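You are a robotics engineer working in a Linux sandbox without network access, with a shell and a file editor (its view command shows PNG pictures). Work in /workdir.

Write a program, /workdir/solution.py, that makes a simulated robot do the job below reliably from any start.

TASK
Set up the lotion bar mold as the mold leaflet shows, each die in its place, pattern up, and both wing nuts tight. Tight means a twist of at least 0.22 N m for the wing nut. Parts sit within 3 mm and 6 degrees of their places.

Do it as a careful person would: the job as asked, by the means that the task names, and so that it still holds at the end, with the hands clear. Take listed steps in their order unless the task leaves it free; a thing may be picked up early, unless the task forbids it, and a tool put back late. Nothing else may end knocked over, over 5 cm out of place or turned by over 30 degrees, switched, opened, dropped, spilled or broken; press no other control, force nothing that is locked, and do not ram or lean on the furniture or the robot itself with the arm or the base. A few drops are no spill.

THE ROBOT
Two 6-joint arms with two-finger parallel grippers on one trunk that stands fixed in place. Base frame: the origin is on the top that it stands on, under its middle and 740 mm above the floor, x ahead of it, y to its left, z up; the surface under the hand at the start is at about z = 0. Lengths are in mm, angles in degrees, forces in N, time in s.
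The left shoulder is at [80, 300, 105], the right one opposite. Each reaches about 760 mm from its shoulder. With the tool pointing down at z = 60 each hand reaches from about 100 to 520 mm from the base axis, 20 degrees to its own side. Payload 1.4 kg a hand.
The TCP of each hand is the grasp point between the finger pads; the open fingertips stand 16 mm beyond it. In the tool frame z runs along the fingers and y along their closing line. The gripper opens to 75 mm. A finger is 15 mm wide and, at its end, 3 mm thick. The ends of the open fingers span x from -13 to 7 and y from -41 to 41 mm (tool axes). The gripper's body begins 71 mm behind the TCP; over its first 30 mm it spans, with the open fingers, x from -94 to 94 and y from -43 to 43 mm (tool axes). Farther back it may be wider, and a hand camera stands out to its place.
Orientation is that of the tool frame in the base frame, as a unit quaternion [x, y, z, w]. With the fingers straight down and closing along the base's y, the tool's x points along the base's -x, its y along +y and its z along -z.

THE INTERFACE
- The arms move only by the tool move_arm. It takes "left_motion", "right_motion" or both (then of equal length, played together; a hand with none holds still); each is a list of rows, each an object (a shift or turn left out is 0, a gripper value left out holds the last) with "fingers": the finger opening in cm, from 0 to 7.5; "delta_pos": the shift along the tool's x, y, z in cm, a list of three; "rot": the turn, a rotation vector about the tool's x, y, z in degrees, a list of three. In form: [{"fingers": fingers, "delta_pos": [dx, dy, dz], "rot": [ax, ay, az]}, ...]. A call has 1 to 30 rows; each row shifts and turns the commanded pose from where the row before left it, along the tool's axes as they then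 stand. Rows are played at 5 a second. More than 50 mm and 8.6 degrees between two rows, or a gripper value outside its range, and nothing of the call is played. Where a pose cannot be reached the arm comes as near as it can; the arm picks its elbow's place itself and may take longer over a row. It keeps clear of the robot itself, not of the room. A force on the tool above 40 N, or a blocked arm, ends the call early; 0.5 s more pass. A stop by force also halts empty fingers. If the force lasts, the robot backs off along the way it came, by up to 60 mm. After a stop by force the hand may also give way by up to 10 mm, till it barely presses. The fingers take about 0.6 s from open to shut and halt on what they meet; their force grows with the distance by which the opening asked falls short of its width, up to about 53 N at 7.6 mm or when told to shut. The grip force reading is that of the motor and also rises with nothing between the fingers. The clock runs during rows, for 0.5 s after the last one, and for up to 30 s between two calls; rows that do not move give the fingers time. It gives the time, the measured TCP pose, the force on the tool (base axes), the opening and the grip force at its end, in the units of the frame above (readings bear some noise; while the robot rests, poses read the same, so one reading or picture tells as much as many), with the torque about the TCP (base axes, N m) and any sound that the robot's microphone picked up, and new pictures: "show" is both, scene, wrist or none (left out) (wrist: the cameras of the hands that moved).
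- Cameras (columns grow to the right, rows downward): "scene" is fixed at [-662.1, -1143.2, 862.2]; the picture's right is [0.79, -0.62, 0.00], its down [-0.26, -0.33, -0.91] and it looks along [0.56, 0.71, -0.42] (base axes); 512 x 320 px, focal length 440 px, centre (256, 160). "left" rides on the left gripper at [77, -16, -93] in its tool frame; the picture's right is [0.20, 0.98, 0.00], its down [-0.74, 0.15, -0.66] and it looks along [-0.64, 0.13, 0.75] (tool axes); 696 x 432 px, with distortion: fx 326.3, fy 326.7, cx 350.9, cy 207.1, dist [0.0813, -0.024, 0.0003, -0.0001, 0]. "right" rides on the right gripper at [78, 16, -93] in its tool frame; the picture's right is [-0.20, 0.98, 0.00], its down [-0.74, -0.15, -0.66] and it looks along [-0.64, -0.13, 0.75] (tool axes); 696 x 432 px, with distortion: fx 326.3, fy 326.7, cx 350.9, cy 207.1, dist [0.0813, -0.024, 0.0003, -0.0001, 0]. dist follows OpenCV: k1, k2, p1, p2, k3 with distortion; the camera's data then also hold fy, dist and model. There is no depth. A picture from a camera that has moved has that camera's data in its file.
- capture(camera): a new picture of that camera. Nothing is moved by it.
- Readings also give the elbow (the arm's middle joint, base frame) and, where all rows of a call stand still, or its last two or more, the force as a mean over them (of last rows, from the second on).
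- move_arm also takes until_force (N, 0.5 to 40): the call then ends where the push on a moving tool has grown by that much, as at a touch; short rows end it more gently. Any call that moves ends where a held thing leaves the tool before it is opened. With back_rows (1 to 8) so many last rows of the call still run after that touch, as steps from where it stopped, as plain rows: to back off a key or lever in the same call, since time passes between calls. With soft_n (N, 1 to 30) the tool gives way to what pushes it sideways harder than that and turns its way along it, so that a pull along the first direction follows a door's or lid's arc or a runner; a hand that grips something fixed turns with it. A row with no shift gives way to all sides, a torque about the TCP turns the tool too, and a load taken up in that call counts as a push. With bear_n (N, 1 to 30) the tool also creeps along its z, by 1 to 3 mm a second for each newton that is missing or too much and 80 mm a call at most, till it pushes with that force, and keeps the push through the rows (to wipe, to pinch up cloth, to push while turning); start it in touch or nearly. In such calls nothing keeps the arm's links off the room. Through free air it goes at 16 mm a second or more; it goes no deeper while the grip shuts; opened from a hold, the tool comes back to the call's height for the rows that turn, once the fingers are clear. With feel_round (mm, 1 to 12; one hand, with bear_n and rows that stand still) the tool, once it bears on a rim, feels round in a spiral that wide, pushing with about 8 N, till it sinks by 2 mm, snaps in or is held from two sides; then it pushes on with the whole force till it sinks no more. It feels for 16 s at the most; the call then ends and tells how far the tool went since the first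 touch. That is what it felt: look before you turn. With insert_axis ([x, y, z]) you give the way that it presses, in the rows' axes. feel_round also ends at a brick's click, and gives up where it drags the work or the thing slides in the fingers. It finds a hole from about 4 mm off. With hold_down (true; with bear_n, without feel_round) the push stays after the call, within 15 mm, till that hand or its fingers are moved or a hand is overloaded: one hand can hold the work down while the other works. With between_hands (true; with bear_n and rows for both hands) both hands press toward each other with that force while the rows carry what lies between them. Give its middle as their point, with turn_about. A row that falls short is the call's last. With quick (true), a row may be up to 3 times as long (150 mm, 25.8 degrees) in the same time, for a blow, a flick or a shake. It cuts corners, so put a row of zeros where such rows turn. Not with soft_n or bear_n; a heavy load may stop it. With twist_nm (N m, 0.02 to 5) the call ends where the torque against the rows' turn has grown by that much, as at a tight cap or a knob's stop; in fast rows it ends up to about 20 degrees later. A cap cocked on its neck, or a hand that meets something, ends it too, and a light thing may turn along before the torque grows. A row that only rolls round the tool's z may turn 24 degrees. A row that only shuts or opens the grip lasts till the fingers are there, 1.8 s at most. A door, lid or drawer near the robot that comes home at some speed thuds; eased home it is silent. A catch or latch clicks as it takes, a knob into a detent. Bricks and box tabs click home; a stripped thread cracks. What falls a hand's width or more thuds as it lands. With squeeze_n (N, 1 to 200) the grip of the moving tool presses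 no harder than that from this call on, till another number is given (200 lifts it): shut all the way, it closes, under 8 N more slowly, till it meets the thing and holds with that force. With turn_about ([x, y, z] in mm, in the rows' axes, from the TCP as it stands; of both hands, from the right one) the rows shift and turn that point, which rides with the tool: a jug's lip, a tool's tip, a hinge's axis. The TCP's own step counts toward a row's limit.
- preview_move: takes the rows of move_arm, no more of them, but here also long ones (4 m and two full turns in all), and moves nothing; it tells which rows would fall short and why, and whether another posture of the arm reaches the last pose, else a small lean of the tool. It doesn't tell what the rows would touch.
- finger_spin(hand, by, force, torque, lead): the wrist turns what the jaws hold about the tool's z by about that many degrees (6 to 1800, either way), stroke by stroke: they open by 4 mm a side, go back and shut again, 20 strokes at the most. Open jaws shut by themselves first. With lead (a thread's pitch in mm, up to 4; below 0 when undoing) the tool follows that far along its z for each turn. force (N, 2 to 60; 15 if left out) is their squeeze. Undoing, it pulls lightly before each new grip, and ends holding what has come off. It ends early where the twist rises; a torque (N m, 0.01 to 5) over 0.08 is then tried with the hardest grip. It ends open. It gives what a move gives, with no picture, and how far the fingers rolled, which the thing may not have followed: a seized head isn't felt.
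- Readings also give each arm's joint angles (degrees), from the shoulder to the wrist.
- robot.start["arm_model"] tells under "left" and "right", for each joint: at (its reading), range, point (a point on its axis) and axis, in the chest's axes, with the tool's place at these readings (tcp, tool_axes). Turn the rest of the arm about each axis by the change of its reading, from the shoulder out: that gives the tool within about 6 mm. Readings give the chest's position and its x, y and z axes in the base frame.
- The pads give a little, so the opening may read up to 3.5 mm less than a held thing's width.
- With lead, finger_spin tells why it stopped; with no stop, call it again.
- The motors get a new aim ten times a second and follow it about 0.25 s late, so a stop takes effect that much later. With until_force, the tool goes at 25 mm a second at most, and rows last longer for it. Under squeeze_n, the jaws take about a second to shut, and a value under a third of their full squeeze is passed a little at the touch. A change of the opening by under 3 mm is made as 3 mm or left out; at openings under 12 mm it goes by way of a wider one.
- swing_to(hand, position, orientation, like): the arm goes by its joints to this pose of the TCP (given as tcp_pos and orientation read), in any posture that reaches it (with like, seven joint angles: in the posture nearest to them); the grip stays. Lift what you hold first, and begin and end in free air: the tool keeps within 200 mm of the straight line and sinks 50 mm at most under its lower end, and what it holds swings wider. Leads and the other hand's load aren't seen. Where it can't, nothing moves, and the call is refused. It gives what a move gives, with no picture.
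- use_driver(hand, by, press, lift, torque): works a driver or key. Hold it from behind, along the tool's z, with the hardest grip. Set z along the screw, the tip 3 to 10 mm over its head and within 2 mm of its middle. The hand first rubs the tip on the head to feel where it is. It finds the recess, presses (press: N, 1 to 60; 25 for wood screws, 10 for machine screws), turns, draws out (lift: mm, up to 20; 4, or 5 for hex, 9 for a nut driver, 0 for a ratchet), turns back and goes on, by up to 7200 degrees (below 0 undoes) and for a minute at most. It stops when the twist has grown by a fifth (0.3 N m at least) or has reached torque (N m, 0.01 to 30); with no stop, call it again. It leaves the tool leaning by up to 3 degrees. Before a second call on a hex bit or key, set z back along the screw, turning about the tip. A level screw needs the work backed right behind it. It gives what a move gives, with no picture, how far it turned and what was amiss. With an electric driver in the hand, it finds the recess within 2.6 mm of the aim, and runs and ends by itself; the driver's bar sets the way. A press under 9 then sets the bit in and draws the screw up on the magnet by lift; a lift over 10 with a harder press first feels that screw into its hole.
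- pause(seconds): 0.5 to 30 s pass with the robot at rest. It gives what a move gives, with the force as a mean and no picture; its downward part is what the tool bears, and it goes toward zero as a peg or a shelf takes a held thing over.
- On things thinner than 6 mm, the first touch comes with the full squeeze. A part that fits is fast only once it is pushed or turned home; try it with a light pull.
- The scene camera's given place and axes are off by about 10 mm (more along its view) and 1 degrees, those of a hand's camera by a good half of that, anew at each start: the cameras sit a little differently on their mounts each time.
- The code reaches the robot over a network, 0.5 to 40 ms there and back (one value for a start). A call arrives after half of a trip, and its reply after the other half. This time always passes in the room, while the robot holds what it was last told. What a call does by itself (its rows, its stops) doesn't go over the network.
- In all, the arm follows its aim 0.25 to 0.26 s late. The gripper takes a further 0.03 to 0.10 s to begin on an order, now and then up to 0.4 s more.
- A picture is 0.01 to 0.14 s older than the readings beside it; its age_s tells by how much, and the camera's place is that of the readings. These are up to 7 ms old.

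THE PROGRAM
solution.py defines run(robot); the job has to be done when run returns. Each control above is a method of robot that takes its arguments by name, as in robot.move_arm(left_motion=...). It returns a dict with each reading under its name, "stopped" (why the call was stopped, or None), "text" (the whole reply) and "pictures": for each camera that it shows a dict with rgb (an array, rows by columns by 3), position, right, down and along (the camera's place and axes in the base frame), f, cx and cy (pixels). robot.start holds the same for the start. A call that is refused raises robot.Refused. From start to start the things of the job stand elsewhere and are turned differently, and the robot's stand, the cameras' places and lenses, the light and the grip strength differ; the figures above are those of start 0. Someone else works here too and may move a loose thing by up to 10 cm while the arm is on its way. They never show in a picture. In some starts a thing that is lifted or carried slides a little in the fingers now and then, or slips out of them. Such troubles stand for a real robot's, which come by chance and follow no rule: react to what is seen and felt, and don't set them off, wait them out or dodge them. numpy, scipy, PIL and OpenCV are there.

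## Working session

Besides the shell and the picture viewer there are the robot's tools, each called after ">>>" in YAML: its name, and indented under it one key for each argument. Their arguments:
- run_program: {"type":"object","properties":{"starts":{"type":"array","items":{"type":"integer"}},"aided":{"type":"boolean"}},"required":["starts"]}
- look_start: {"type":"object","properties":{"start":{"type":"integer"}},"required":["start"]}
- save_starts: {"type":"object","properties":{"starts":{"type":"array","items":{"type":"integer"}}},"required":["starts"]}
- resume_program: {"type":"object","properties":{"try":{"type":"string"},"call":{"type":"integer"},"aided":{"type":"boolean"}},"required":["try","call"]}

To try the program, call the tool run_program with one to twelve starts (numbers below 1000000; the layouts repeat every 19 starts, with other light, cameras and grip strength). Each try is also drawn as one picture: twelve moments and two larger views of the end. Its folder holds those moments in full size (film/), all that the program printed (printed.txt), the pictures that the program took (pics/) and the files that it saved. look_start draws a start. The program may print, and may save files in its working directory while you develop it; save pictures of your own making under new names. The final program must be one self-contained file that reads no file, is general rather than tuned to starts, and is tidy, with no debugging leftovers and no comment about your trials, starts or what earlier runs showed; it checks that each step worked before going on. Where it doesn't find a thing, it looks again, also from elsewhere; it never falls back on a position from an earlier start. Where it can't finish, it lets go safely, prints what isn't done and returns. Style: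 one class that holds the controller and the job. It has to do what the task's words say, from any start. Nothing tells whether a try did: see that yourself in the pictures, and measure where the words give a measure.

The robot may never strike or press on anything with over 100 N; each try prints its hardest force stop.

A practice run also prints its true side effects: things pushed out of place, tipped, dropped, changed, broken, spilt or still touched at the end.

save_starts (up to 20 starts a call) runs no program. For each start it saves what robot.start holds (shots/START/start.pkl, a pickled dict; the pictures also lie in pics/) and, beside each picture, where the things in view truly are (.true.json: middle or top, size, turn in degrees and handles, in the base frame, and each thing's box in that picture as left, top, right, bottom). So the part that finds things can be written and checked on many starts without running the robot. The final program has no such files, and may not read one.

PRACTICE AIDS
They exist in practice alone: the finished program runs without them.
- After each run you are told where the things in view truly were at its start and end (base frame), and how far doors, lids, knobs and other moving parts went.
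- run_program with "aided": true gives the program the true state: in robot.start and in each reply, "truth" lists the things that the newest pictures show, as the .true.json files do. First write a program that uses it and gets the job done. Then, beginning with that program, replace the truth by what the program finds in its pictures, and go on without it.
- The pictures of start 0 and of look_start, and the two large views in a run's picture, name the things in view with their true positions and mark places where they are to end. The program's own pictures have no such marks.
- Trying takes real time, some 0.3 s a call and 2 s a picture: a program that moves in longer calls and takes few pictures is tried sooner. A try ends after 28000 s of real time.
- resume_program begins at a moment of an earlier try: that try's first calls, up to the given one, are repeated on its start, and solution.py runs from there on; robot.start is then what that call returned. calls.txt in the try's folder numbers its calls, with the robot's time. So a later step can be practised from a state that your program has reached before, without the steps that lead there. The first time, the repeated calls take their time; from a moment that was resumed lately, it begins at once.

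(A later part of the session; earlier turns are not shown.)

```bash
cd /workdir && for s in 19 21 22 23 24 25 26 27; do echo "--- $s"; grep "TROUBLE\|HALT" runs/033_start$s/dev.txt | grep -v "twist" | cut -c1-170 | head -14; done
```

```text
--- 19
TROUBLE 461 the divider does not go into its place
TROUBLE 479 the divider sticks on its way in
TROUBLE 741 no divider is to be found
TROUBLE 803 no divider is to be found
TROUBLE 865 no divider is to be found
TROUBLE 927 no divider is to be found
TROUBLE 989 no divider is to be found
TROUBLE 1051 no divider is to be found
--- 21
TROUBLE 326 the green die sticks on its way in
TROUBLE 536 the divider does not go into its place
TROUBLE 554 the divider sticks on its way in
HALT 1146 left stopped in row 28 (left hand): the torque grew by the amount asked; the commanded pose is now the measured one []
HALT 1200 left stopped in row 23 (left hand): the torque grew by the amount asked; the commanded pose is now the measured one []
HALT 1230 left stopped in row 28 (left hand): the torque grew by the amount asked; the commanded pose is now the measured one []
HALT 1248 left stopped in row 10 (left hand): the torque grew by the amount asked; the commanded pose is now the measured one []
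HALT 1274 left None [('left hand out of reach, approached as far as the arm can', "row 1 (row 1: the arm can't take that pose from this posture; short by 0.0 mm and 3.0 d
HALT 1288 left stopped in row 10 (left hand): the torque grew by the amount asked; the commanded pose is now the measured one []
HALT 1302 left None [('left hand out of reach, approached as far as the arm can', "row 1 (row 1: the arm can't take that pose from this posture; short by 0.0 mm and 3.0 d
--- 22
HALT 166 right stopped in row 3 (right hand): the held thing left the tool; the commanded pose is now the measured one []
TROUBLE 166 the pink die has slipped out of the right hand
TROUBLE 270 the pink die does not go into its place
TROUBLE 376 the pink die does not go into its place
TROUBLE 443 the pink die does not go into its place
TROUBLE 539 the pink die does not go into its place
TROUBLE 606 the pink die does not go into its place
--- 23
TROUBLE 669 the wing nut cannot be brought over its place
TROUBLE 683 the wing nut cannot be brought over its place
HALT 983 left stopped in row 22 (left hand): the torque grew by the amount asked; the commanded pose is now the measured one []
HALT 1023 left stopped in row 10 (left hand): the torque grew by the amount asked; the commanded pose is now the measured one []
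HALT 1054 left stopped in row 20 (left hand): the torque grew by the amount asked; the commanded pose is now the measured one []
HALT 1074 left stopped in row 10 (left hand): the torque grew by the amount asked; the commanded pose is now the measured one []
--- 24
HALT 903 left stopped in row 10 (left hand): the torque grew by the amount asked; the commanded pose is now the measured one []
HALT 931 left stopped in row 16 (left hand): the torque grew by the amount asked; the commanded pose is now the measured one []
HALT 954 left stopped in row 10 (left hand): the torque grew by the amount asked; the commanded pose is now the measured one []
HALT 972 left None [('left hand out of reach, approached as far as the arm can', 'row 4 (row 4: joint 6 at its end (1 is at the shoulder); short by 7.0 mm and 5.0 degrees
HALT 973 left None [('left hand out of reach, approached as far as the arm can', 'row 1 (row 1: joint 6 at its end (1 is at the shoulder); short by 8.0 mm and 7.0 degrees
HALT 974 left None [('left hand out of reach, approached as far as the arm can', 'row 1 (row 1: joint 6 at its end (1 is at the shoulder); short by 8.0 mm and 6.0 degrees
HALT 975 left None [('left hand out of reach, approached as far as the arm can', 'row 1 (row 1: joint 6 at its end (1 is at the shoulder); short by 8.0 mm and 6.0 degrees
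HALT 976 left None [('left hand out of reach, approached as far as the arm can', 'row 1 (row 1: joint 6 at its end (1 is at the shoulder); short by 9.0 mm and 6.0 degrees
HALT 983 left stopped in row 9 (left hand): the torque grew by the amount asked; the commanded pose is now the measured one []
--- 25
TROUBLE 364 the wall sticks on its way in
HALT 978 left stopped in row 14 (left hand): the torque grew by the amount asked; the commanded pose is now the measured one []
HALT 1033 left stopped in row 18 (left hand): the torque grew by the amount asked; the commanded pose is now the measured one []
HALT 1056 left stopped in row 16 (left hand): the torque grew by the amount asked; the commanded pose is now the measured one []
HALT 1076 left None [('left hand out of reach, approached as far as the arm can', 'row 4 (row 4: joint 6 at its end (1 is at the shoulder); short by 4.0 mm and 3.0 degree
HALT 1077 left None [('left hand out of reach, approached as far as the arm can', 'row 1 (row 1: joint 6 at its end (1 is at the shoulder); short by 5.0 mm and 3.0 degree
HALT 1078 left None [('left hand out of reach, approached as far as the arm can', 'row 1 (row 1: joint 6 at its end (1 is at the shoulder); short by 6.0 mm and 3.0 degree
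HALT 1079 left None [('left hand out of reach, approached as far as the arm can', 'row 1 (row 1: joint 6 at its end (1 is at the shoulder); short by 6.0 mm and 3.0 degree
HALT 1080 left None [('left hand out of reach, approached as far as the arm can', 'row 1 (row 1: joint 6 at its end (1 is at the shoulder); short by 5.0 mm and 3.0 degree
HALT 1115 left stopped in row 10 (left hand): the torque grew by the amount asked; the commanded pose is now the measured one []
--- 26
HALT 166 right stopped in row 1 (right hand): the force on the tool passed its limit at 45 N (the readings are from after the stop); the commanded pose is now the measure
HALT 169 right stopped in row 2 (right hand): the force on the tool passed its limit at 46 N (the readings are from after the stop); the commanded pose is now the measure
HALT 230 right stopped in row 1 (right hand): the force on the tool passed its limit at 41 N (the readings are from after the stop); the commanded pose is now the measure
HALT 310 left stopped in row 1 (left hand): the force on the tool passed its limit at 44 N (the readings are from after the stop); the commanded pose is now the measured 
TROUBLE 311 the wall sticks on its way in
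HALT 961 left stopped in row 19 (left hand): the torque grew by the amount asked; the commanded pose is now the measured one []
HALT 1052 left None [('left hand out of reach, approached as far as the arm can', 'row 4 (row 4: joint 6 at its end (1 is at the shoulder); short by 1.0 mm and 4.0 degree
HALT 1053 left None [('left hand out of reach, approached as far as the arm can', 'row 1 (row 1: joint 6 at its end (1 is at the shoulder); short by 2.0 mm and 4.0 degree
HALT 1054 left None [('left hand out of reach, approached as far as the arm can', 'row 1 (row 1: joint 6 at its end (1 is at the shoulder); short by 4.0 mm and 3.0 degree
HALT 1055 left None [('left hand out of reach, approached as far as the arm can', 'row 1 (row 1: joint 6 at its end (1 is at the shoulder); short by 5.0 mm and 3.0 degree
HALT 1085 left stopped in row 4 (left hand): the force on the tool passed its limit at 48 N (the readings are from after the stop); the commanded pose is now the measured
HALT 1087 left stopped in row 2 (left hand): the force on the tool passed its limit at 47 N (the readings are from after the stop); the commanded pose is now the measured
HALT 1088 left stopped in row 4 (left hand): the force on the tool passed its limit at 46 N (the readings are from after the stop); the commanded pose is now the measured
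HALT 1091 left stopped in row 12 (left hand): the torque grew by the amount asked; the commanded pose is now the measured one []
--- 27
TROUBLE 269 the green die cannot be brought over its place
TROUBLE 287 the green die cannot be brought over its place
TROUBLE 341 the green die cannot be brought over its place
TROUBLE 359 the green die cannot be brought over its place
TROUBLE 406 the green die cannot be brought over its place
TROUBLE 424 the green die cannot be brought over its place
```

```bash
cd /workdir && cat dev/lg.sh; cat dev/tr.py; cat dev/v1.py; cat dev/rp.py
```

```text
#!/bin/sh
# condensed log
grep -v "^   held\|^   plate\|^at part\|^gripped\|spot\|^set down\|  miss\|^CHECKPOINT.*got" "$@" | sed 's/np.float64//g; s/\(\.[0-9][0-9]\)[0-9]*/\1/g' | cut -c1-130
# truth trace: tr.py run name n0 n1
from rp import *
run,name,a,b=sys.argv[1],sys.argv[2],int(sys.argv[3]),int(sys.argv[4]); last=None;P=None
for d in logs(run):
    for t in d.get('truth',[]):
        if t['name']=='mold plate': P=pose(*t['centre'][:2],17,t['yaw']); pt=t['tilt']
    if a<=d['n']<=b and d['call']!='capture':
        h='right' if 'right_motion' in d['kw'] else 'left'
        ts=[(apply(inv(P),t['centre']).round(1).tolist(),wrap(t['yaw']-yaw_of(P)).round(),t['tilt'],t['foot_top_z']) for t in d.get('truth',[]) if name in t['name'] and norm(np.subtract(t['centre'],d[h+'_tcp_pos']))<float(sys.argv[5] if len(sys.argv)>5 else 130)]
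        print(d['n'],h[0],d[h+'_tcp_pos'],'F',d[h+'_contact_force'],'g',d[h+'_finger_gap'],'P',P[:2,3],round(yaw_of(P)),str(ts).replace('np.float64',''),(d['stopped'] or '')[-60:] and 'STOP')
# v1.py run n... : held fit + plate fit pictures
from rp import *
run=sys.argv[1]; S=snaps(run); ims=[]; sc=float(os.environ.get('SC',2)); W,H=eval(os.environ.get('WH','330,230'))
for n in map(int,sys.argv[2:]):
    s=min(S,key=lambda s:abs(s[0]-n)); job,h,v=replay(run,s); FITS.clear()
    if job.held[h]: job.refit_held(h,v)
    if h==LEFT: job.follow_plate(v)
    ims.append(crop(show(v,FITS,sc),v,v.camera@inv(job.mount[h]),sc,W,H,eval(os.environ.get('AT','(0,0,15)'))))
sheet(ims,int(os.environ.get('COLS',2)))
import glob,os
os.chdir('/workdir/dev')
exec(''.join(open(f).read() for f in sorted(glob.glob('/workdir/src/[a-y]_*.py')))+open('hook.py').read())
from dv import *
def snaps(run):
    out=[]
    with open(f'/workdir/runs/{run}/snap.pk','rb') as f:
        while True:
            try: out.append(_U(f).load())
            except EOFError: return out
_L={}
def replay(run,s):
    n,h,d=s
    if run not in _L: _L.clear(); _L[run]={x['n']:x for x in logs(run) if x['call']=='capture'}
    job=MoldJob.__new__(MoldJob); vars(job).update(d); job.held=dict(job.held); rep=dec(_L[run][n])
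    job.robot=SimpleNamespace(capture=lambda camera:rep,n=n,truth=rep.get('truth',[])); return job,h,job.look(h)
def show(v,fits=(),sc=1,models=(),g=.42):
    im=cv2.resize((255*np.clip(v.light,0,1)**g).astype(np.uint8),None,fx=sc,fy=sc,interpolation=cv2.INTER_CUBIC)
    def dot(a,c):
        x,y=np.round((a+.5)*sc-.5).astype(int)
        if x>=0 and y>=0: im[y:y+2,x:x+2]=c
    for m,T in models:
        S=inv(v.camera)@T
        for a in project(v,apply(S,outline(m,inv(S)[:3,3])[0])): dot(a,(255,0,255))
    for f in fits:
        if hasattr(f,'dbg'):
            for a,s,e in zip(*f.dbg): dot(a,(0,0,255) if s<=0 else (0,255,0) if abs(e)<.5 else (255,255,0) if abs(e)<1 else (255,0,0))
    return im
def crop(im,v,T,sc,w,h,at=(0,0,0)):
    u=(project(v,apply(inv(v.camera)@T,at))*sc).astype(int); return cv2.copyMakeBorder(im,h,h,w,w,0)[u[1]:u[1]+2*h,u[0]:u[0]+2*w]
FITS=[]
_fit=fit
def fit(*a,**k):
    r=_fit(*a,**k); FITS.append(r); return r
```

```bash
cd /workdir && dev/lg.sh runs/033_start19/dev.txt | grep -v "^  nut\|turned 180\|footprint\|trio\|dragged" | awk '/===== divider/{c++} c>=1' | head -60
```

```text
===== divider
  tap [0 0] [ 0.24  3.39  3.02  2.86 -0.17  0.31] 4.1 0.9
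  tap [0 0] [-0.01  0.95  3.24  1.11  0.05  0.3 ] 3.7 0.7
  tap [0.6 0. ] [-0.09 -4.23 10.09 -8.22  0.26 -0.17] 13.2 10.5
  tap [-0.51  0.47] [ 0.21 -1.39  7.68 -2.6  -0.16 -0.02] 8.7 1.2
  tap [ 0.07 -0.78] [ 0.24  0.25  6.69 -0.28 -0.42 -0.08] 6.8 0.6
  tap [0.54 0.7 ] [ 0.13  0.25  6.71  0.25 -0.31 -0.12] 6.8 1.1
  tap [-0.96 -0.17] [ 0.16  0.6   7.09  0.13  0.05 -0.14] 7.1 1.3
  tap [ 0.9  -0.57] [-0.41  0.13  7.25  0.25 -0.07  0.41] 7.3 0.8
  tap [-0.3   1.12] [-0.02 -1.04  6.04 -0.31 -0.09 -0.11] 6.2 0.9
  tap [-0.58 -1.11] [ 0.18  0.44  6.69 -0.29 -0.1  -0.17] 6.8 1.0
  tap [1.26 0.46] [-0.49  0.5   5.77  0.25  0.07 -0.08] 5.9 0.3
  tap [-1.33  0.55] [ 0.13  0.55  5.24  0.17  0.04 -0.04] 5.3 0.5
  tap [ 0.65 -1.39] [-0.    0.26  5.55  0.22  0.02  0.07] 5.6 0.7
  tap [0.49 1.55] [-0.26 -0.39  5.66  0.08 -0.04  0.09] 5.7 0.6
  tap [-1.49 -0.86] [ 0.01  0.8   4.97  0.23 -0.06  0.08] 5.1 1.0
  tap [ 1.77 -0.39] [-0.26 -0.48  5.59  0.18 -0.11  0.1 ] 5.7 0.5
  tap [-1.1   1.56] [-0.11  0.73  5.05  0.4  -0.21  0.01] 5.2 0.0
  tap [-0.26 -1.98] [ 0.18  0.84  5.44 -0.16 -0.09 -0.35] 5.5 1.3
TROUBLE 461 the divider does not go into its place
  tap [0 0] [-0.21 -1.45  0.8  -1.15  0.25 -0.08] 1.2 0.8
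  home [-0.25 -0.84  5.42 -1.61  0.62  0.03] [2.3, -0.1, 21.9]
  home [-0.72 -1.16  3.36 -1.21  0.58  0.07] [1.7, -1.1, 24.9]
  home [-0.78  0.73  2.72 -0.98  0.74  0.1 ] [2.5, -1.2, 24.5]
TROUBLE 479 the divider sticks on its way in
  tap [0 0] [ 0.64 -0.84  0.64  0.07 -0.19 -0.3 ] 0.7 0.1
  home [ 0.87 -1.6   1.27 -0.31 -0.16 -0.23] [2.9, -2.2, 12.7]
  seated 0.96 1.0 [-0.41 -0.44 -1.51  0.3  -0.57  0.41]
CHECKPOINT 558 at6 t 664.7
===== divider
  tap [0 0] [ 0.67 -1.28  0.51 -0.1   0.24 -0.14] 0.6 1.1
  home [ 1.04 -1.14  1.25 -0.31  0.24 -0.08] [3.4, -2.1, 10.0]
  seated 0.94 1.0 [ 0.1  -0.67 -1.32  0.64  0.5  -0.01]
CHECKPOINT 620 at7 t 736.6
===== divider
  tap [0 0] [ 0.71  0.15  1.3   0.   -0.14  0.11] 1.3 1.8
  home [ 0.74  0.85 -0.48 -0.01 -0.19  0.14] [3.3, -1.5, 8.5]
  seated 0.85 1.0 [ 0.24 -0.53 -1.12  0.49  0.43 -0.64]
CHECKPOINT 680 at8 t 806.4
===== divider
TROUBLE 741 no divider is to be found
TROUBLE 803 no divider is to be found
TROUBLE 865 no divider is to be found
TROUBLE 927 no divider is to be found
TROUBLE 989 no divider is to be found
TROUBLE 1051 no divider is to be found
```

```bash
cd /workdir/dev && python3 tr.py 033_start19 divider 392 416 150 | cut -c1-210; grep -n "" ../runs/033_start19/dev.txt | awk '/===== divider/{c++} c==1' | head -32 | cut -c1-170
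```

```text
392 l [231.4, 40.8, 65.6] F [0.4, 1.1, 1.1] g 28.0 P [302. 213.] 61 [([-201.3, -14.4, 3.0], (-85.0), 0, [0.0, 40.0])] 
393 l [231.0, 40.9, 47.6] F [1.5, -0.9, 1.1] g 28.0 P [302. 213.] 61 [([-201.3, -14.4, 3.0], (-85.0), 0, [0.0, 40.0])] 
394 l [233.0, 43.2, 45.1] F [1.0, -2.4, 0.3] g 28.0 P [302. 213.] 61 [([-201.3, -14.4, 3.0], (-85.0), 0, [0.0, 40.0])] 
395 l [232.8, 43.1, 47.2] F [0.4, -0.5, 0.7] g 28.0 P [302. 213.] 61 [([-201.3, -14.4, 3.0], (-85.0), 0, [0.0, 40.0])] 
396 l [232.0, 42.8, 46.6] F [-0.1, -0.2, 0.1] g 28.0 P [302. 213.] 61 [([-201.3, -14.4, 3.0], (-85.0), 0, [0.0, 40.0])] 
397 l [232.2, 42.9, 46.5] F [1.4, -0.6, 2.1] g 5.0 P [302. 213.] 61 [([-200.8, -15.3, 3.0], (-84.0), 1, [0.0, 40.0])] 
398 l [232.8, 41.2, 68.3] F [-2.0, 2.4, -1.6] g 5.0 P [302. 213.] 61 [([-203.4, -16.7, 25.0], (-84.0), 0, [22.0, 62.0])] 
400 l [234.1, 40.2, 146.3] F [-1.4, 2.9, -2.2] g 5.0 P [302. 213.] 61 [([-204.7, -18.6, 103.0], (-84.0), 1, [100.0, 140.0])] 
401 l [262.4, 146.5, 146.8] F [3.3, -2.2, 0.9] g 5.0 P [302. 213.] 61 [([-89.0, -2.4, 103.0], (0.0), 0, [100.0, 141.0])] 
402 l [262.0, 146.1, 123.9] F [0.7, -0.4, 0.7] g 5.0 P [302. 213.] 61 [([-89.0, -2.4, 81.0], (0.0), 0, [78.0, 118.0])] 
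404 l [261.6, 151.8, 105.4] F [2.6, -2.2, 0.9] g 5.0 P [302. 213.] 61 [([-83.7, 0.5, 62.0], (0.0), 1, [59.0, 99.0])] 
406 l [261.8, 151.2, 105.4] F [0.0, 0.1, -1.0] g 5.0 P [302. 213.] 61 [([-84.6, -0.0, 62.0], (0.0), 0, [59.0, 99.0])] 
408 l [261.4, 151.6, 98.1] F [0.7, 0.0, 0.9] g 5.0 P [302. 213.] 61 [([-83.7, 0.5, 55.0], (0.0), 0, [52.0, 92.0])] 
410 l [262.4, 151.1, 105.9] F [-0.4, 0.7, -0.8] g 5.0 P [302. 213.] 61 [([-84.1, -0.9, 63.0], (0.0), 0, [60.0, 100.0])] 
411 l [262.4, 150.3, 98.0] F [1.6, -0.5, 0.7] g 5.0 P [302. 213.] 61 [([-83.6, -1.8, 56.0], (0.0), 1, [52.0, 93.0])] 
413 l [263.5, 150.5, 105.7] F [1.0, -0.8, -2.2] g 5.0 P [302. 213.] 61 [([-84.0, -3.1, 63.0], (0.0), 2, [60.0, 101.0])] 
414 l [263.0, 151.0, 100.2] F [1.8, -1.5, 10.5] g 5.0 P [302. 213.] 61 [([-84.5, -2.3, 59.0], (0.0), 3, [55.0, 97.0])] 
416 l [263.6, 150.6, 106.2] F [-1.9, 1.1, -1.7] g 5.0 P [302. 213.] 61 [([-84.0, -3.1, 64.0], (0.0), 3, [60.0, 102.0])] 
199:===== divider
200:   spot divider 0.95 1.0 [364.93 -31.74   1.15] [360.6  -35.79   4.57] 16.0
201:   spot divider 0.96 1.0 [382.81 -96.49   1.52] [378.55 -99.28   4.69] 15.9
202:   spot divider 0.94 1.0 [ 419.38 -225.77    1.76] [ 414.71 -226.44    4.77] 15.7
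203:   spot divider 0.95 1.0 [ 398.89 -161.67    4.81] [ 398.6  -161.88    5.15] 15.8
204:   spot divider 0.96 0.68 [380.1  -97.16   5.08] [380.05 -97.2    5.15] 15.4
205:   spot divider 0.9 1.0 [ 418.62 -226.48    1.99] [ 416.85 -226.64    4.78] 15.8
206:at part n 368 pos [ 412.91 -227.37   47.7 ] lag [-0.5   0.38  0.3  -0.04 -0.32 -0.05] F [-0.9 -0.6  0.1] M [ 0.01 -0.02  0.01] gap 28.0 0.0 
207:gripped n 369 pos [ 413.13 -226.88   48.08] lag [-0.85  0.79 -0.08  0.14  0.05 -0.17] F [1.4 0.6 1. ] M [ 0.03 -0.02 -0.02] gap 5.2 53.5 
208:   held 1.0 1.0 [ 0.9  -0.45 -0.23 -0.2   0.05 -0.3 ] 5.2
209:   held 1.0 1.0 [ 0.06 -0.04 -0.03 -0.    0.09 -0.04] 5.2
210:   footprint 61 0.0
211:set down n 380 pos [207.7   31.22  42.34] lag [ 0.86  0.09  0.4   0.14 -0.22 -0.15] F [2.  5.5 2.5] M [-0.05  0.08  0.02] gap 5.2 52.9 
212:   spot divider 0.96 1.0 [232.88  25.28  -2.01] [232.87  26.02  -0.91] 66.9
213:   spot divider 0.95 1.0 [232.36  26.01  -0.96] [232.51  26.26  -0.46] 66.9
214:at part n 396 pos [233.78  30.05  43.32] lag [-0.51 -0.31 -0.32 -0.14  0.08  0.14] F [-0.1 -0.2  0.1] M [-0.02 -0.01 -0.01] gap 28.0 0.0 
215:gripped n 397 pos [233.99  30.16  43.23] lag [-0.34 -0.16 -0.23 -0.14  0.08  0.14] F [ 1.4 -0.6  2.1] M [-0.03  0.03  0.02] gap 5.0 52.9 
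216:   held 1.0 1.0 [-0.84 -0.08  0.01  0.1  -0.37 -0.15] 5.0
217:CHECKPOINT 399 got5 t 514.7
218:   held 0.88 1.0 [ 0.19 -0.13  0.11 -0.11  0.05 -0.04] 5.0
219:   plate 1.0 1.0 0.31 [ 2.23  1.24  0.06 -0.05  0.14  0.1 ]
220:  miss [-4.42 -2.24 61.43 -0.14 -0.42  0.22] True
221:   held 0.75 1.0 [-0.06  0.03 -0.03  0.03  0.    0.01] 5.0
222:   plate 1.0 1.0 0.33 [ 0.02  0.   -0.24  0.02  0.05 -0.  ]
223:  miss [ 0.34  0.96 42.76  0.24 -0.18 -0.01] True
224:   held 0.75 1.0 [ 0.03  0.01 -0.    0.01 -0.02  0.  ] 5.0
225:   plate 0.99 0.97 0.32 [-0.18 -0.01  0.33 -0.05 -0.02 -0.01]
226:   held sought
227:   held 0.87 1.0 [ 0.74 -0.33 -2.56 -0.11  2.98 -0.25] 5.0
228:   plate 0.99 0.97 0.32 [-0.68 -0.28 -0.16  0.03 -0.01 -0.09]
229:  tap [0 0] [ 0.24  3.39  3.02  2.86 -0.17  0.31] 4.1 0.9
230:   held sought
```

```bash
cd /workdir/dev && rm -f g.png; SC=3 WH=240,260 AT="(0,0,15)" COLS=3 python3 v1.py 033_start19 399 407 409 2>&1 | tail -8; python3 tr.py 033_start19 divider 680 705 90 | cut -c1-200
```

```text
   held 1.0 1.0 [-0.84 -0.08  0.01  0.1  -0.37 -0.15] 5.0
   plate 0.0 0.0 0.0 [-0.   -0.   -0.06 -0.05  0.14 -0.  ]
   plate 0.0 0.0 0.0 [-0.   -0.   -0.06 -0.05  0.14 -0.  ]
   held 0.75 1.0 [ 0.03  0.01 -0.    0.01 -0.02  0.  ] 5.0
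   plate 0.99 0.97 0.32 [-0.18 -0.01  0.33 -0.05 -0.02 -0.01]
   held sought
   held 0.87 1.0 [ 0.74 -0.33 -2.56 -0.11  2.98 -0.25] 5.0
   plate 0.99 0.97 0.32 [-0.68 -0.28 -0.16  0.03 -0.01 -0.09]
681 l [309.2, 237.3, 116.8] F [-1.3, -0.1, -1.9] g 75.0 P [298. 206.] 61 [([28.2, 0.8, 20.0], (-1.0), 0, [17.0, 57.0])] 
682 l [273.3, 341.0, 149.7] F [1.7, -0.4, 0.3] g 75.0 P [298. 206.] 61 [] 
683 r [304.7, -277.9, 165.4] F [-2.4, 0.1, -2.0] g 74.5 P [298. 206.] 61 [] 
685 r [212.5, -271.3, 165.1] F [1.0, -1.0, 1.7] g 74.5 P [298. 206.] 61 [] 
687 r [163.7, -172.7, 167.2] F [-1.2, -1.3, -2.0] g 74.5 P [298. 206.] 61 [] 
689 r [269.8, -122.1, 167.4] F [-3.2, -1.9, -2.6] g 74.5 P [298. 206.] 61 [] 
691 r [295.5, -298.4, 144.1] F [2.4, -0.4, 1.5] g 74.5 P [298. 206.] 61 [] 
692 l [170.4, 381.2, 169.5] F [0.4, -1.0, -1.5] g 75.0 P [298. 206.] 61 [] 
694 l [258.4, 189.2, 169.2] F [-2.3, 1.0, 0.1] g 75.0 P [298. 206.] 61 [] 
696 l [140.2, 139.4, 171.3] F [1.2, -1.6, 0.9] g 75.0 P [298. 206.] 61 [] 
698 l [182.2, 233.2, 169.9] F [1.2, -0.5, 0.9] g 75.0 P [298. 206.] 61 [] 
700 l [250.8, 438.8, 169.6] F [2.4, 2.5, 1.7] g 75.0 P [298. 206.] 61 [] 
702 l [271.4, 341.7, 149.6] F [1.4, -0.1, 1.3] g 75.0 P [298. 206.] 61 [] 
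703 r [290.0, -215.1, 166.0] F [-2.1, -0.5, -1.6] g 74.5 P [298. 206.] 61 [] 
705 r [201.4, -231.8, 167.2] F [1.3, 0.2, 2.5] g 74.5 P [298. 206.] 61 [] 
```

View /workdir/dev/g.png

```text
The path /workdir/dev/g.png does not exist. Please provide a valid path.
```

```bash
cd /workdir/dev && cat dv.py | head -30; ls -la g.png ../g.png 2>&1; python3 tr.py 033_start19 divider 470 520 190 | cut -c1-230
```

```text
import pickle,cv2,numpy as np,glob,sys
np.set_printoptions(suppress=True,linewidth=170,precision=2)
def logs(run):
    out=[]
    with open(f'/workdir/runs/{run}/log.pk','rb') as f:
        while True:
            try: out.append(pickle.load(f))
            except EOFError: return out
def dec(d):
    d=dict(d); d['pictures']={c:{**p,'rgb':cv2.imdecode(p['rgb'],1) if p['rgb'].ndim<3 else p['rgb']} for c,p in d['pictures'].items()}; return d
def save(f,im): cv2.imwrite(f,np.ascontiguousarray(im[:,:,::-1]))
def sheet(ims,cols,f='/workdir/g.png',sc=1,flip=True,labels=None):
    ims=[np.ascontiguousarray(i[::-1,::-1] if flip else i) for i in ims]
    if sc!=1: ims=[cv2.resize(i,None,fx=sc,fy=sc,interpolation=cv2.INTER_AREA if sc<1 else cv2.INTER_CUBIC) for i in ims]
    for i,l in zip(ims,labels or []): cv2.putText(i,str(l),(4,14),0,.45,(255,255,0),1)
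    h=max(i.shape[0] for i in ims); w=max(i.shape[1] for i in ims)
    ims=[cv2.copyMakeBorder(i,0,h-i.shape[0],0,w-i.shape[1],0) for i in ims]
    while len(ims)%cols: ims.append(ims[0]*0)
    save(f,np.vstack([np.hstack(ims[i:i+cols]) for i in range(0,len(ims),cols)]))
def runs(pre): return sorted((p.split('/')[-1] for p in glob.glob(f'/workdir/runs/{pre}_*')),key=lambda s:int(s.split('start')[1]))
ls: cannot access 'g.png': No such file or directory
-rw-r--r-- 1 agent agent 649058 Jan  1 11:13 ../g.png
470 l [263.8, 149.7, 100.5] F [-2.3, 1.5, -0.4] g 5.0 P [302. 213.] 61 [([-85.0, -1.4, 56.0], (0.0), 4, [52.0, 95.0])] 
472 l [263.8, 150.1, 94.6] F [-0.3, 0.6, 0.8] g 5.0 P [302. 213.] 61 [([-85.0, -1.4, 51.0], (0.0), 4, [46.0, 89.0])] 
474 l [262.6, 150.0, 63.3] F [2.3, -0.1, 21.9] g 5.0 P [302. 213.] 61 [([-84.1, -0.9, 21.0], (0.0), 3, [17.0, 59.0])] 
476 l [261.4, 151.2, 62.0] F [1.7, -1.1, 24.9] g 5.0 P [302. 213.] 61 [([-84.1, -0.9, 21.0], (0.0), 3, [17.0, 59.0])] 
478 l [259.8, 151.7, 61.1] F [2.5, -1.2, 24.5] g 5.0 P [302. 213.] 61 [([-84.6, -0.0, 20.0], (0.0), 1, [17.0, 57.0])] 
480 l [265.6, 149.4, 141.5] F [-1.1, 1.4, -1.4] g 5.0 P [302. 213.] 61 [([-85.3, -5.0, 99.0], (0.0), 3, [95.0, 136.0])] 
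481 l [205.8, 64.0, 144.0] F [-1.7, 3.0, -3.4] g 5.0 P [302. 213.] 61 [([-197.0, 10.9, 100.0], (-29.0), 3, [96.0, 138.0])] 
482 l [205.0, 65.0, 98.8] F [0.8, 0.4, 0.6] g 5.0 P [302. 213.] 61 [([-195.3, 14.1, 54.0], (-29.0), 1, [50.0, 91.0])] 
484 l [204.1, 65.1, 49.4] F [1.2, -2.9, 6.5] g 5.0 P [302. 213.] 61 [([-194.4, 14.6, 4.0], (-30.0), 2, [0.0, 42.0])] 
485 l [204.9, 65.8, 49.1] F [1.3, -3.5, 9.6] g 5.0 P [302. 213.] 61 [([-194.4, 14.6, 4.0], (-30.0), 2, [0.0, 42.0])] 
486 l [205.2, 66.3, 48.8] F [1.4, -4.4, 8.6] g 5.0 P [302. 213.] 61 [([-193.6, 15.0, 4.0], (-30.0), 2, [0.0, 41.0])] 
487 l [205.4, 66.2, 48.7] F [-0.9, -0.6, 11.1] g 5.0 P [302. 213.] 61 [([-193.1, 14.2, 4.0], (-30.0), 2, [0.0, 41.0])] 
488 l [205.6, 66.8, 48.6] F [-1.3, -1.2, 12.4] g 5.0 P [302. 213.] 61 [([-193.1, 14.2, 4.0], (-30.0), 2, [0.0, 41.0])] 
489 l [205.3, 67.3, 47.3] F [-0.3, -3.0, 21.1] g 5.0 P [302. 213.] 61 [([-193.6, 15.0, 3.0], (-30.0), 2, [0.0, 40.0])] 
490 l [208.6, 71.8, 40.3] F [0.5, -0.1, 0.4] g 28.0 P [302. 213.] 61 [([-193.6, 15.0, 3.0], (-30.0), 0, [0.0, 40.0])] 
491 l [211.2, 69.5, 60.9] F [1.1, -2.2, -1.7] g 28.0 P [302. 213.] 61 [([-193.6, 15.0, 3.0], (-30.0), 1, [0.0, 40.0])] 
492 l [212.5, 69.1, 120.9] F [0.9, -1.9, -0.1] g 28.0 P [302. 213.] 61 [([-193.6, 15.0, 3.0], (-30.0), 1, [0.0, 40.0])] 
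493 l [284.5, 225.4, 149.8] F [-1.6, 0.2, -1.5] g 28.0 P [302. 213.] 61 [] 
495 l [272.6, 340.1, 149.6] F [1.8, -0.3, 1.2] g 28.0 P [302. 213.] 61 [] 
496 r [213.4, -271.9, 167.1] F [1.3, -0.4, 2.1] g 75.0 P [302. 213.] 61 [] 
498 r [378.3, -95.3, 112.2] F [-5.3, -3.5, -2.1] g 75.0 P [302. 213.] 61 [([-185.3, -179.3, 8.0], (-135.0), 0, [5.0, 45.0]), ([-231.7, -225.6, 8.0], (-135.0), 0, [5.0, 45.0]), ([-278.9, -272.4, 8.0], (-135.0), 0, [5.0, 45.0])] 
499 r [376.7, -95.5, 74.9] F [3.0, 1.8, 0.3] g 75.0 P [302. 213.] 61 [([-185.3, -179.3, 8.0], (-135.0), 0, [5.0, 45.0]), ([-231.7, -225.6, 8.0], (-135.0), 0, [5.0, 45.0]), ([-278.9, -272.4, 8.0], (-135.0), 0, [5.0, 45.0])] 
501 r [380.1, -94.4, 62.7] F [2.1, 1.0, 1.1] g 28.5 P [302. 213.] 61 [([-185.3, -179.3, 8.0], (-135.0), 0, [5.0, 45.0]), ([-231.7, -225.6, 8.0], (-135.0), 0, [5.0, 45.0]), ([-278.9, -272.4, 8.0], (-135.0), 0, [5.0, 45.0])] 
502 r [379.9, -94.7, 44.7] F [0.0, 0.1, 0.5] g 28.5 P [302. 213.] 61 [([-185.3, -179.3, 8.0], (-135.0), 0, [5.0, 45.0]), ([-231.7, -225.6, 8.0], (-135.0), 0, [5.0, 45.0]), ([-278.9, -272.4, 8.0], (-135.0), 0, [5.0, 45.0])] 
503 r [382.6, -92.6, 45.2] F [-1.7, -1.8, 0.1] g 28.5 P [302. 213.] 61 [([-185.3, -179.3, 8.0], (-135.0), 0, [5.0, 45.0]), ([-231.7, -225.6, 8.0], (-135.0), 0, [5.0, 45.0]), ([-278.9, -272.4, 8.0], (-135.0), 0, [5.0, 45.0])] 
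504 r [383.0, -93.4, 45.2] F [1.7, 0.9, 0.4] g 28.5 P [302. 213.] 61 [([-185.3, -179.3, 8.0], (-135.0), 0, [5.0, 45.0]), ([-231.7, -225.6, 8.0], (-135.0), 0, [5.0, 45.0]), ([-278.9, -272.4, 8.0], (-135.0), 0, [5.0, 45.0])] 
505 r [382.5, -93.7, 46.0] F [2.4, 0.2, 0.8] g 28.5 P [302. 213.] 61 [([-185.3, -179.3, 8.0], (-135.0), 0, [5.0, 45.0]), ([-231.7, -225.6, 8.0], (-135.0), 0, [5.0, 45.0]), ([-278.9, -272.4, 8.0], (-135.0), 0, [5.0, 45.0])] 
506 r [382.3, -94.2, 46.4] F [2.0, 1.0, 0.0] g 5.0 P [302. 213.] 61 [([-185.3, -179.3, 8.0], (-135.0), 0, [5.0, 45.0]), ([-231.7, -225.6, 8.0], (-134.0), 0, [5.0, 45.0]), ([-278.9, -272.4, 8.0], (-135.0), 0, [5.0, 45.0])] 
507 r [380.7, -94.1, 63.9] F [-1.4, 1.2, -1.1] g 5.0 P [302. 213.] 61 [([-185.3, -179.3, 8.0], (-135.0), 0, [5.0, 45.0]), ([-232.2, -224.7, 25.0], (-135.0), 0, [22.0, 62.0]), ([-278.9, -272.4, 8.0], (-135.0), 0, [5.0, 45.0])] 
509 r [380.8, -94.5, 139.8] F [-3.2, -2.2, -1.9] g 5.0 P [302. 213.] 61 [([-185.3, -179.3, 8.0], (-135.0), 0, [5.0, 45.0]), ([-232.2, -224.7, 102.0], (-135.0), 2, [98.0, 140.0]), ([-278.9, -272.4, 8.0], (-135.0), 0, [5.0, 45.0])] 
510 r [208.9, 39.7, 142.4] F [2.0, 4.0, 2.2] g 5.0 P [302. 213.] 61 [([-198.3, -11.6, 101.0], (-85.0), 2, [98.0, 139.0]), ([-193.6, 15.0, 3.0], (-30.0), 1, [0.0, 40.0])] 
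511 r [208.2, 39.4, 97.8] F [-1.5, -3.0, -1.2] g 5.0 P [302. 213.] 61 [([-199.1, -12.0, 57.0], (-85.0), 1, [54.0, 95.0]), ([-193.6, 15.0, 3.0], (-30.0), 1, [0.0, 40.0])] 
513 r [208.2, 38.8, 141.2] F [-0.8, -2.8, -2.9] g 5.0 P [302. 213.] 61 [([-199.1, -12.0, 100.0], (-85.0), 1, [97.0, 138.0]), ([-193.6, 15.0, 3.0], (-30.0), 1, [0.0, 40.0])] 
514 r [163.1, 67.9, 143.1] F [-0.9, -4.7, -1.1] g 5.0 P [302. 213.] 61 [([-194.7, 41.9, 101.0], (-77.0), 3, [97.0, 139.0]), ([-193.6, 15.0, 3.0], (-30.0), 1, [0.0, 40.0])] 
515 r [162.7, 68.6, 97.4] F [-1.4, -6.2, -1.7] g 5.0 P [302. 213.] 61 [([-195.6, 41.4, 56.0], (-77.0), 1, [53.0, 93.0]), ([-193.6, 15.0, 3.0], (-30.0), 1, [0.0, 40.0])] 
517 r [162.5, 69.9, 47.3] F [0.3, -0.3, 0.4] g 5.0 P [302. 213.] 61 [([-195.1, 40.5, 6.0], (-77.0), 1, [2.0, 43.0]), ([-193.6, 15.0, 3.0], (-30.0), 1, [0.0, 40.0])] 
518 r [163.1, 68.5, 47.0] F [0.6, 2.4, -0.2] g 5.0 P [302. 213.] 61 [([-196.0, 40.0, 5.0], (-77.0), 1, [2.0, 42.0]), ([-193.6, 15.0, 3.0], (-30.0), 1, [0.0, 40.0])] 
519 r [164.5, 69.6, 49.1] F [-1.6, -5.7, -0.9] g 5.0 P [302. 213.] 61 [([-194.1, 38.7, 7.0], (-77.0), 1, [4.0, 45.0]), ([-193.6, 15.0, 3.0], (-31.0), 1, [0.0, 40.0])] 
520 r [163.7, 70.6, 49.4] F [0.3, 0.1, 0.6] g 5.0 P [302. 213.] 61 [([-193.2, 39.2, 8.0], (-77.0), 1, [4.0, 45.0]), ([-193.6, 15.0, 3.0], (-31.0), 0, [0.0, 40.0])] 
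```

View /workdir/g.png

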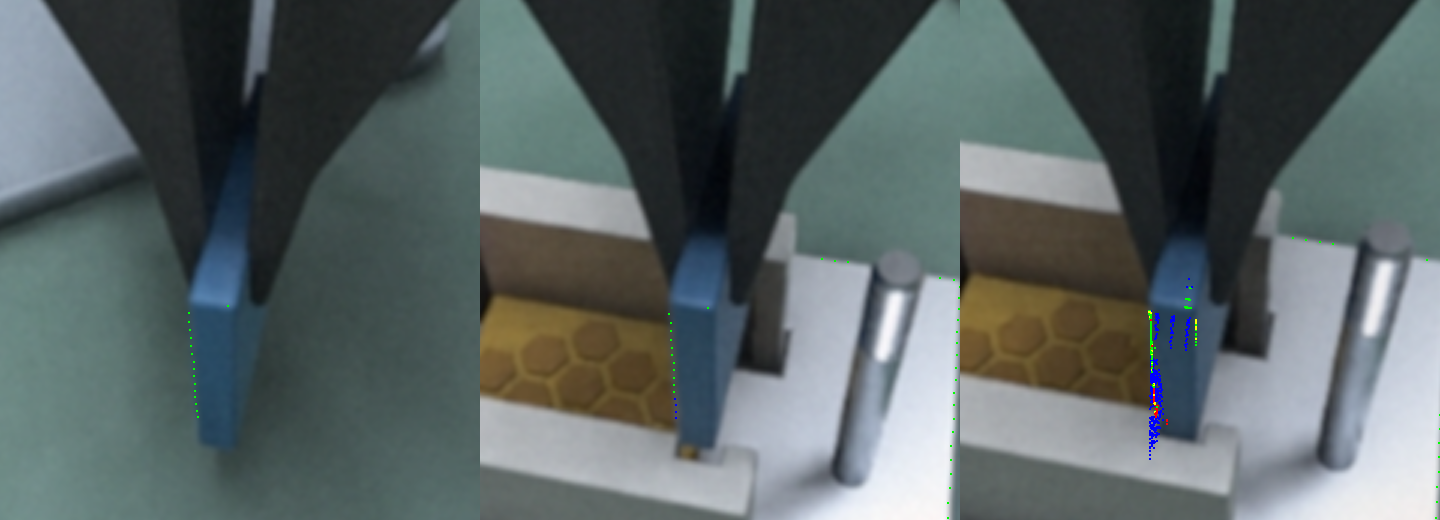

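```bash
cd /workdir/dev && python3 tr.py 033_start22 flower 156 200 150 | cut -c1-170 | head -24; grep -n "" ../runs/033_start22/dev.txt | awk '/===== pink/{c++} c==1' | grep -v "   plate\|   held" | head -28 | cut -c1-150
```

```text
157 r [222.0, -327.2, 40.2] F [1.2, -0.4, 1.0] g 55.8 P [315. 156.] 57 [([-456.3, -184.2, -5.0], (-146.0), 0, [5.0, 19.0])] 
158 r [223.9, -328.2, 25.1] F [-0.5, 0.3, 2.2] g 55.8 P [315. 156.] 57 [([-456.3, -184.2, -5.0], (-146.0), 0, [5.0, 19.0])] 
159 r [223.3, -326.9, 23.7] F [0.2, -1.8, 1.0] g 55.8 P [315. 156.] 57 [([-456.3, -184.2, -5.0], (-146.0), 0, [5.0, 19.0])] 
160 r [223.6, -326.4, 23.9] F [1.7, -1.0, 0.7] g 55.8 P [315. 156.] 57 [([-456.3, -184.2, -5.0], (-146.0), 0, [5.0, 19.0])] 
161 r [223.4, -327.4, 24.0] F [1.7, -0.6, 2.8] g 55.8 P [315. 156.] 57 [([-456.3, -184.2, -5.0], (-146.0), 0, [5.0, 19.0])] 
162 r [225.5, -326.7, 25.1] F [-2.0, 0.5, -0.5] g 55.8 P [315. 156.] 57 [([-456.3, -184.2, -5.0], (-146.0), 0, [5.0, 19.0])] 
163 r [225.7, -326.5, 25.2] F [0.0, 0.6, 0.6] g 34.0 P [315. 156.] 57 [([-454.6, -186.7, -5.0], (-146.0), 0, [5.0, 20.0])] 
164 r [224.7, -328.8, 45.8] F [-1.1, 1.3, -1.5] g 34.0 P [315. 156.] 57 [([-456.9, -187.0, 16.0], (-145.0), 1, [26.0, 40.0])] 
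166 r [224.5, -328.9, 119.7] F [2.3, 0.3, 1.4] g 0.6 P [315. 156.] 57 [([-419.1, -226.8, 3.0], (-122.0), 163, [6.0, 35.0])] STOP
167 l [297.2, 171.1, 148.0] F [-2.7, 2.5, -1.7] g 74.8 P [315. 156.] 57 [] 
169 l [277.0, 334.7, 148.4] F [-2.1, 0.1, -1.3] g 74.8 P [315. 156.] 57 [] 
170 r [208.7, -266.8, 168.8] F [-0.5, 0.0, -1.6] g 75.0 P [315. 156.] 57 [] 
172 r [281.5, -319.7, 118.5] F [0.4, -1.0, -0.8] g 75.0 P [315. 156.] 57 [([-419.1, -230.4, -5.0], (-123.0), 180, [5.0, 19.0])] 
173 r [281.9, -320.0, 54.9] F [1.3, -0.5, 1.8] g 75.0 P [315. 156.] 57 [([-419.1, -230.4, -5.0], (-123.0), 180, [5.0, 19.0])] 
175 r [282.0, -321.5, 41.1] F [0.5, 0.2, 1.1] g 56.0 P [315. 156.] 57 [([-419.1, -230.4, -5.0], (-123.0), 180, [5.0, 19.0])] 
176 r [282.2, -321.3, 24.6] F [0.7, 0.7, 1.1] g 56.0 P [315. 156.] 57 [([-419.1, -230.4, -5.0], (-123.0), 180, [5.0, 19.0])] 
177 r [282.2, -320.6, 24.4] F [-0.5, -0.5, 1.2] g 56.0 P [315. 156.] 57 [([-419.1, -230.4, -5.0], (-123.0), 180, [5.0, 19.0])] 
178 r [283.0, -320.4, 24.5] F [0.5, 0.2, -0.1] g 33.8 P [315. 156.] 57 [([-416.9, -230.2, -5.0], (-122.0), 179, [5.0, 20.0])] 
179 r [283.0, -321.2, 46.2] F [1.3, 0.2, -1.4] g 33.8 P [315. 156.] 57 [([-416.9, -230.2, 17.0], (-122.0), 179, [26.0, 41.0])] 
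181 r [281.7, -321.1, 118.5] F [0.2, 0.0, -2.0] g 33.8 P [315. 156.] 57 [([-417.4, -229.4, 89.0], (-122.0), 179, [99.0, 113.0])] 
182 r [203.6, 11.2, 117.8] F [-2.0, -4.4, -1.9] g 33.8 P [315. 156.] 57 [([-182.1, 6.9, 88.0], (48.0), 180, [98.0, 113.0])] 
183 r [202.6, 11.3, 74.1] F [0.0, 0.5, 1.5] g 33.8 P [315. 156.] 57 [([-184.4, 6.7, 45.0], (48.0), 179, [55.0, 69.0])] 
185 r [202.6, 12.1, 22.3] F [0.3, 1.2, 0.4] g 33.8 P [315. 156.] 57 [([-183.5, 7.2, -7.0], (48.0), 179, [3.0, 17.0])] 
186 r [202.6, 12.0, 19.1] F [0.7, 2.4, 6.0] g 33.8 P [315. 156.] 57 [([-183.5, 7.2, -10.0], (48.0), 179, [0.0, 15.0])] 
53:===== pink die
54:   spot pink die 0.81 0.7 [ 219.54 -332.18    3.97] [ 219.25 -332.07    4.57] 91.3
55:   spot pink die 0.98 1.0 [ 218.53 -332.42    6.06] [ 218.55 -332.44    5.99] 91.1
56:at part n 162 pos [ 219.88 -332.44   24.68] lag [-0.03  1.32 -0.68 -0.16 -0.07  0.19] F [-2.   0.5 -0.5] M [ 0.   -0.03  0.05] gap 55.8 0.0 
57:gripped n 163 pos [ 220.08 -332.24   24.76] lag [ 0.18  1.53 -0.76 -0.17  0.09  0.27] F [0.  0.6 0.6] M [0.   0.02 0.01] gap 34.0 55.1 
59:HALT 166 right stopped in row 3 (right hand): the held thing left the tool; the commanded pose is now the measured one []
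60:TROUBLE 166 the pink die has slipped out of the right hand
62:   spot pink die 0.96 1.0 [ 279.16 -326.2     3.7 ] [ 278.69 -326.04    4.49] 114.0
63:   spot pink die 0.96 1.0 [ 278.63 -327.26    5.2 ] [ 278.62 -327.24    5.24] 113.8
64:at part n 177 pos [ 278.07 -327.23   23.96] lag [ 0.23 -0.51  0.04  0.19  0.08 -0.13] F [-0.5 -0.5  1.2] M [0.01 0.03 0.02] gap 56.0 0.0 
65:gripped n 178 pos [ 278.88 -327.04   24.05] lag [ 0.07  0.32 -0.05  0.19  0.07 -0.13] F [ 0.5  0.2 -0.1] M [-0.01  0.    0.01] gap 33.8 55.0 
68:   footprint 40 0.0
69:set down n 186 pos [208.81   7.16  19.86] lag [-0.03  0.34 -0.81 -0.04 -0.19  0.22] F [0.7 2.4 6. ] M [ 0.18 -0.07  0.02] gap 33.8 54.9 
70:   spot pink die 0.8 1.0 [220.85   8.27  -1.16] [220.77   8.32  -1.02] 104.8
71:   spot pink die 0.89 1.0 [221.78   8.4   -0.74] [221.72   8.43  -0.64] 105.0
72:at part n 202 pos [221.52   8.05  19.3 ] lag [-0.31 -0.3  -0.3  -0.05  0.22  0.26] F [ 2.2 -4.3  0.3] M [0.02 0.   0.07] gap 55.8 0.0 
73:gripped n 203 pos [221.53   8.36  19.23] lag [-0.02 -0.21 -0.23 -0.03  0.06  0.17] F [-0.2  1.4 -0.6] M [0.01 0.   0.02] gap 33.8 54.9 
75:CHECKPOINT 205 got1 t 284.9
78:  miss [-3.94  5.52 27.73 -0.15 -0.38 -0.13] True
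81:  miss [ 0.17  2.44  7.02  0.02 -0.41 -0.23] True
84:  trim [-0.27 -0.26  0.45 -0.45  0.04 -0.42] 17.0
89:  tap [0 0] [ 0.3  -0.09  4.49  0.28  0.02 -0.62] 4.6 14.5
92:  tap [0 0] [-0.81 -0.05  4.38  0.3   0.2  -0.18] 4.6 14.3
95:  tap [0.6 0. ] [0.95 0.16 4.3  0.36 0.27 0.14] 4.5 14.1
98:  tap [-0.51  0.47] [ 0.97 -0.23  4.39 -0.13 -0.19  0.28] 4.5 14.6
101:  tap [ 0.07 -0.78] [ 0.68 -0.39  4.4  -0.1  -0.23  0.18] 4.5 15.3
104:  tap [0.54 0.7 ] [-1.28 -0.06  4.32  0.26  0.15 -0.45] 4.5 16.7
107:  tap [-0.96 -0.17] [ 1.43 -0.18  4.43 -0.5  -0.03  0.02] 4.6 16.1
```

```bash
cd /workdir/dev && grep -n "" ../runs/033_start27/dev.txt | awk '/===== green/{c++} c==1' | head -44 | cut -c1-150; grep "planned\|found" ../runs/033_start27/dev.txt
```

```text
94:===== green die
95:   spot green die 0.75 1.0 [ 300.82 -106.75    4.32] [ 300.3  -107.17    4.93] 74.8
96:   spot green die 0.93 1.0 [ 300.84 -104.59    4.43] [ 300.83 -104.66    4.53] 74.6
97:at part n 222 pos [ 300.99 -104.08   23.65] lag [-0.6   0.01  0.35 -0.   -0.02  0.32] F [-1.5 -1.5  0.3] M [-0.03 -0.06 -0.01] gap 55.8 0.0 
98:gripped n 223 pos [ 300.89 -104.08   23.76] lag [-0.58  0.1   0.24 -0.08 -0.08 -0.  ] F [0.6 1.  0. ] M [-0.01  0.03 -0.03] gap 33.8 56.3 
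99:   held 0.91 0.88 [ 0.45 -0.42 -0.58 -0.13 -0.39  0.08] 33.8
100:   held 0.82 0.94 [-0.15 -0.18  0.39 -0.03 -0.09 -0.07] 33.8
101:   footprint 40 0.0
102:set down n 233 pos [208.57 -24.82  19.19] lag [ 0.83  0.73 -0.38 -0.04  0.2  -0.09] F [0.8 0.4 3.7] M [ 0.21 -0.02  0.  ] gap 33.8 56.2 
103:   spot green die 1.0 0.85 [174.91 -32.47   0.15] [174.87 -32.52   0.05] 61.4
104:   spot green die 1.0 1.0 [175.71 -32.19  -0.08] [175.7  -32.22  -0.13] 61.3
105:at part n 250 pos [175.17 -32.84  19.56] lag [-0.8  -0.17 -0.56 -0.1   0.11  0.03] F [-0.5  1.6  0.2] M [-0.02  0.01 -0.05] gap 55.8 0.0 
106:gripped n 251 pos [175.85 -31.78  19.78] lag [ 0.46 -0.09 -0.78 -0.04  0.    0.03] F [ 0.5 -0.5  0.5] M [ 0.01 -0.02  0.  ] gap 33.8 55.7 
107:   held 1.0 1.0 [-1.46  0.14 -0.13  0.06  0.25 -0.13] 33.8
108:CHECKPOINT 253 got2 t 331.9
109:   held 0.87 0.98 [-0.39  0.25  0.46  0.04 -0.59  0.19] 33.8
110:   plate 0.8 0.17 0.37 [-0.92  0.3  -0.38  0.04  0.02  0.14]
111:   plate 0.84 0.11 0.33 [-17.04   0.26  -0.37   0.04   0.03   0.15]
112:  miss [-0.06  5.72 27.74  0.23 -0.79 -0.01] False
113:   plate 0.99 1.0 0.77 [ 0.07  0.1   0.02 -0.15  0.07  0.07]
114:   held sought
115:   held 0.73 0.72 [-0.25  0.03  0.44 -0.04 -0.52 -0.01] 33.8
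116:   plate 0.82 0.2 0.38 [-0.52  1.9  -0.12  0.02 -0.03 -0.08]
117:   plate 0.87 0.25 0.34 [-16.77   1.93  -0.16   0.02  -0.04  -0.08]
118:  miss [-0.46  4.32 25.41 -0.23 -0.81  0.38] False
119:   plate 0.99 1.0 0.82 [ 0.08  0.09  0.04 -0.15  0.07  0.05]
120:   held sought
121:   held 0.7 0.74 [-0.44  0.16  0.71 -0.03 -0.2   0.01] 33.8
122:   plate 0.78 0.2 0.38 [ 0.56  1.94 -0.27 -0.01 -0.02 -0.09]
123:   plate 0.83 0.25 0.34 [-19.03   1.97  -0.26  -0.01  -0.    -0.08]
124:  miss [-0.85  3.77 27.22  0.03 -0.65  0.25] False
125:TROUBLE 269 the green die cannot be brought over its place
126:   plate 0.99 1.0 0.83 [ 0.06  0.08  0.04 -0.13  0.06  0.04]
127:CHECKPOINT 272 got2 t 358.7
128:   held sought
129:   held 0.75 0.66 [ 2.08 -0.57 -3.36 -0.2  -1.09 -0.15] 33.8
130:   plate 0.72 0.0 0.38 [-0.    1.94 -0.44  0.01  0.04 -0.  ]
131:   plate 0.83 0.29 0.34 [-16.69   1.94  -0.44   0.02   0.05   0.  ]
132:  miss [-2.32  2.09 29.98  0.24 -1.47  0.62] False
133:   plate 0.99 1.0 0.83 [ 0.07  0.09  0.03 -0.15  0.06  0.05]
134:   held 0.77 0.68 [-0.18 -0.07  0.33 -0.05 -0.07 -0.  ] 33.8
135:   plate 0.79 0.2 0.38 [-0.65  2.02 -0.44 -0.04 -0.01 -0.02]
136:   plate 0.84 0.29 0.34 [-20.24   2.01  -0.43  -0.04   0.01  -0.  ]
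137:  miss [-1.28  1.82 25.54  0.09 -0.54  0.42] False
planned [259.27 176.64  17.  ] -126.50161664214198 6.253347134613852
found [309.64 157.65  17.04] -96.5853220160595 17.108314904126814
planned [334.62 157.7   17.  ] -109.82407977132205 1.5671470154386213
found [334.37 156.87  17.21] -107.92734196847954 3.6222192802221684
```

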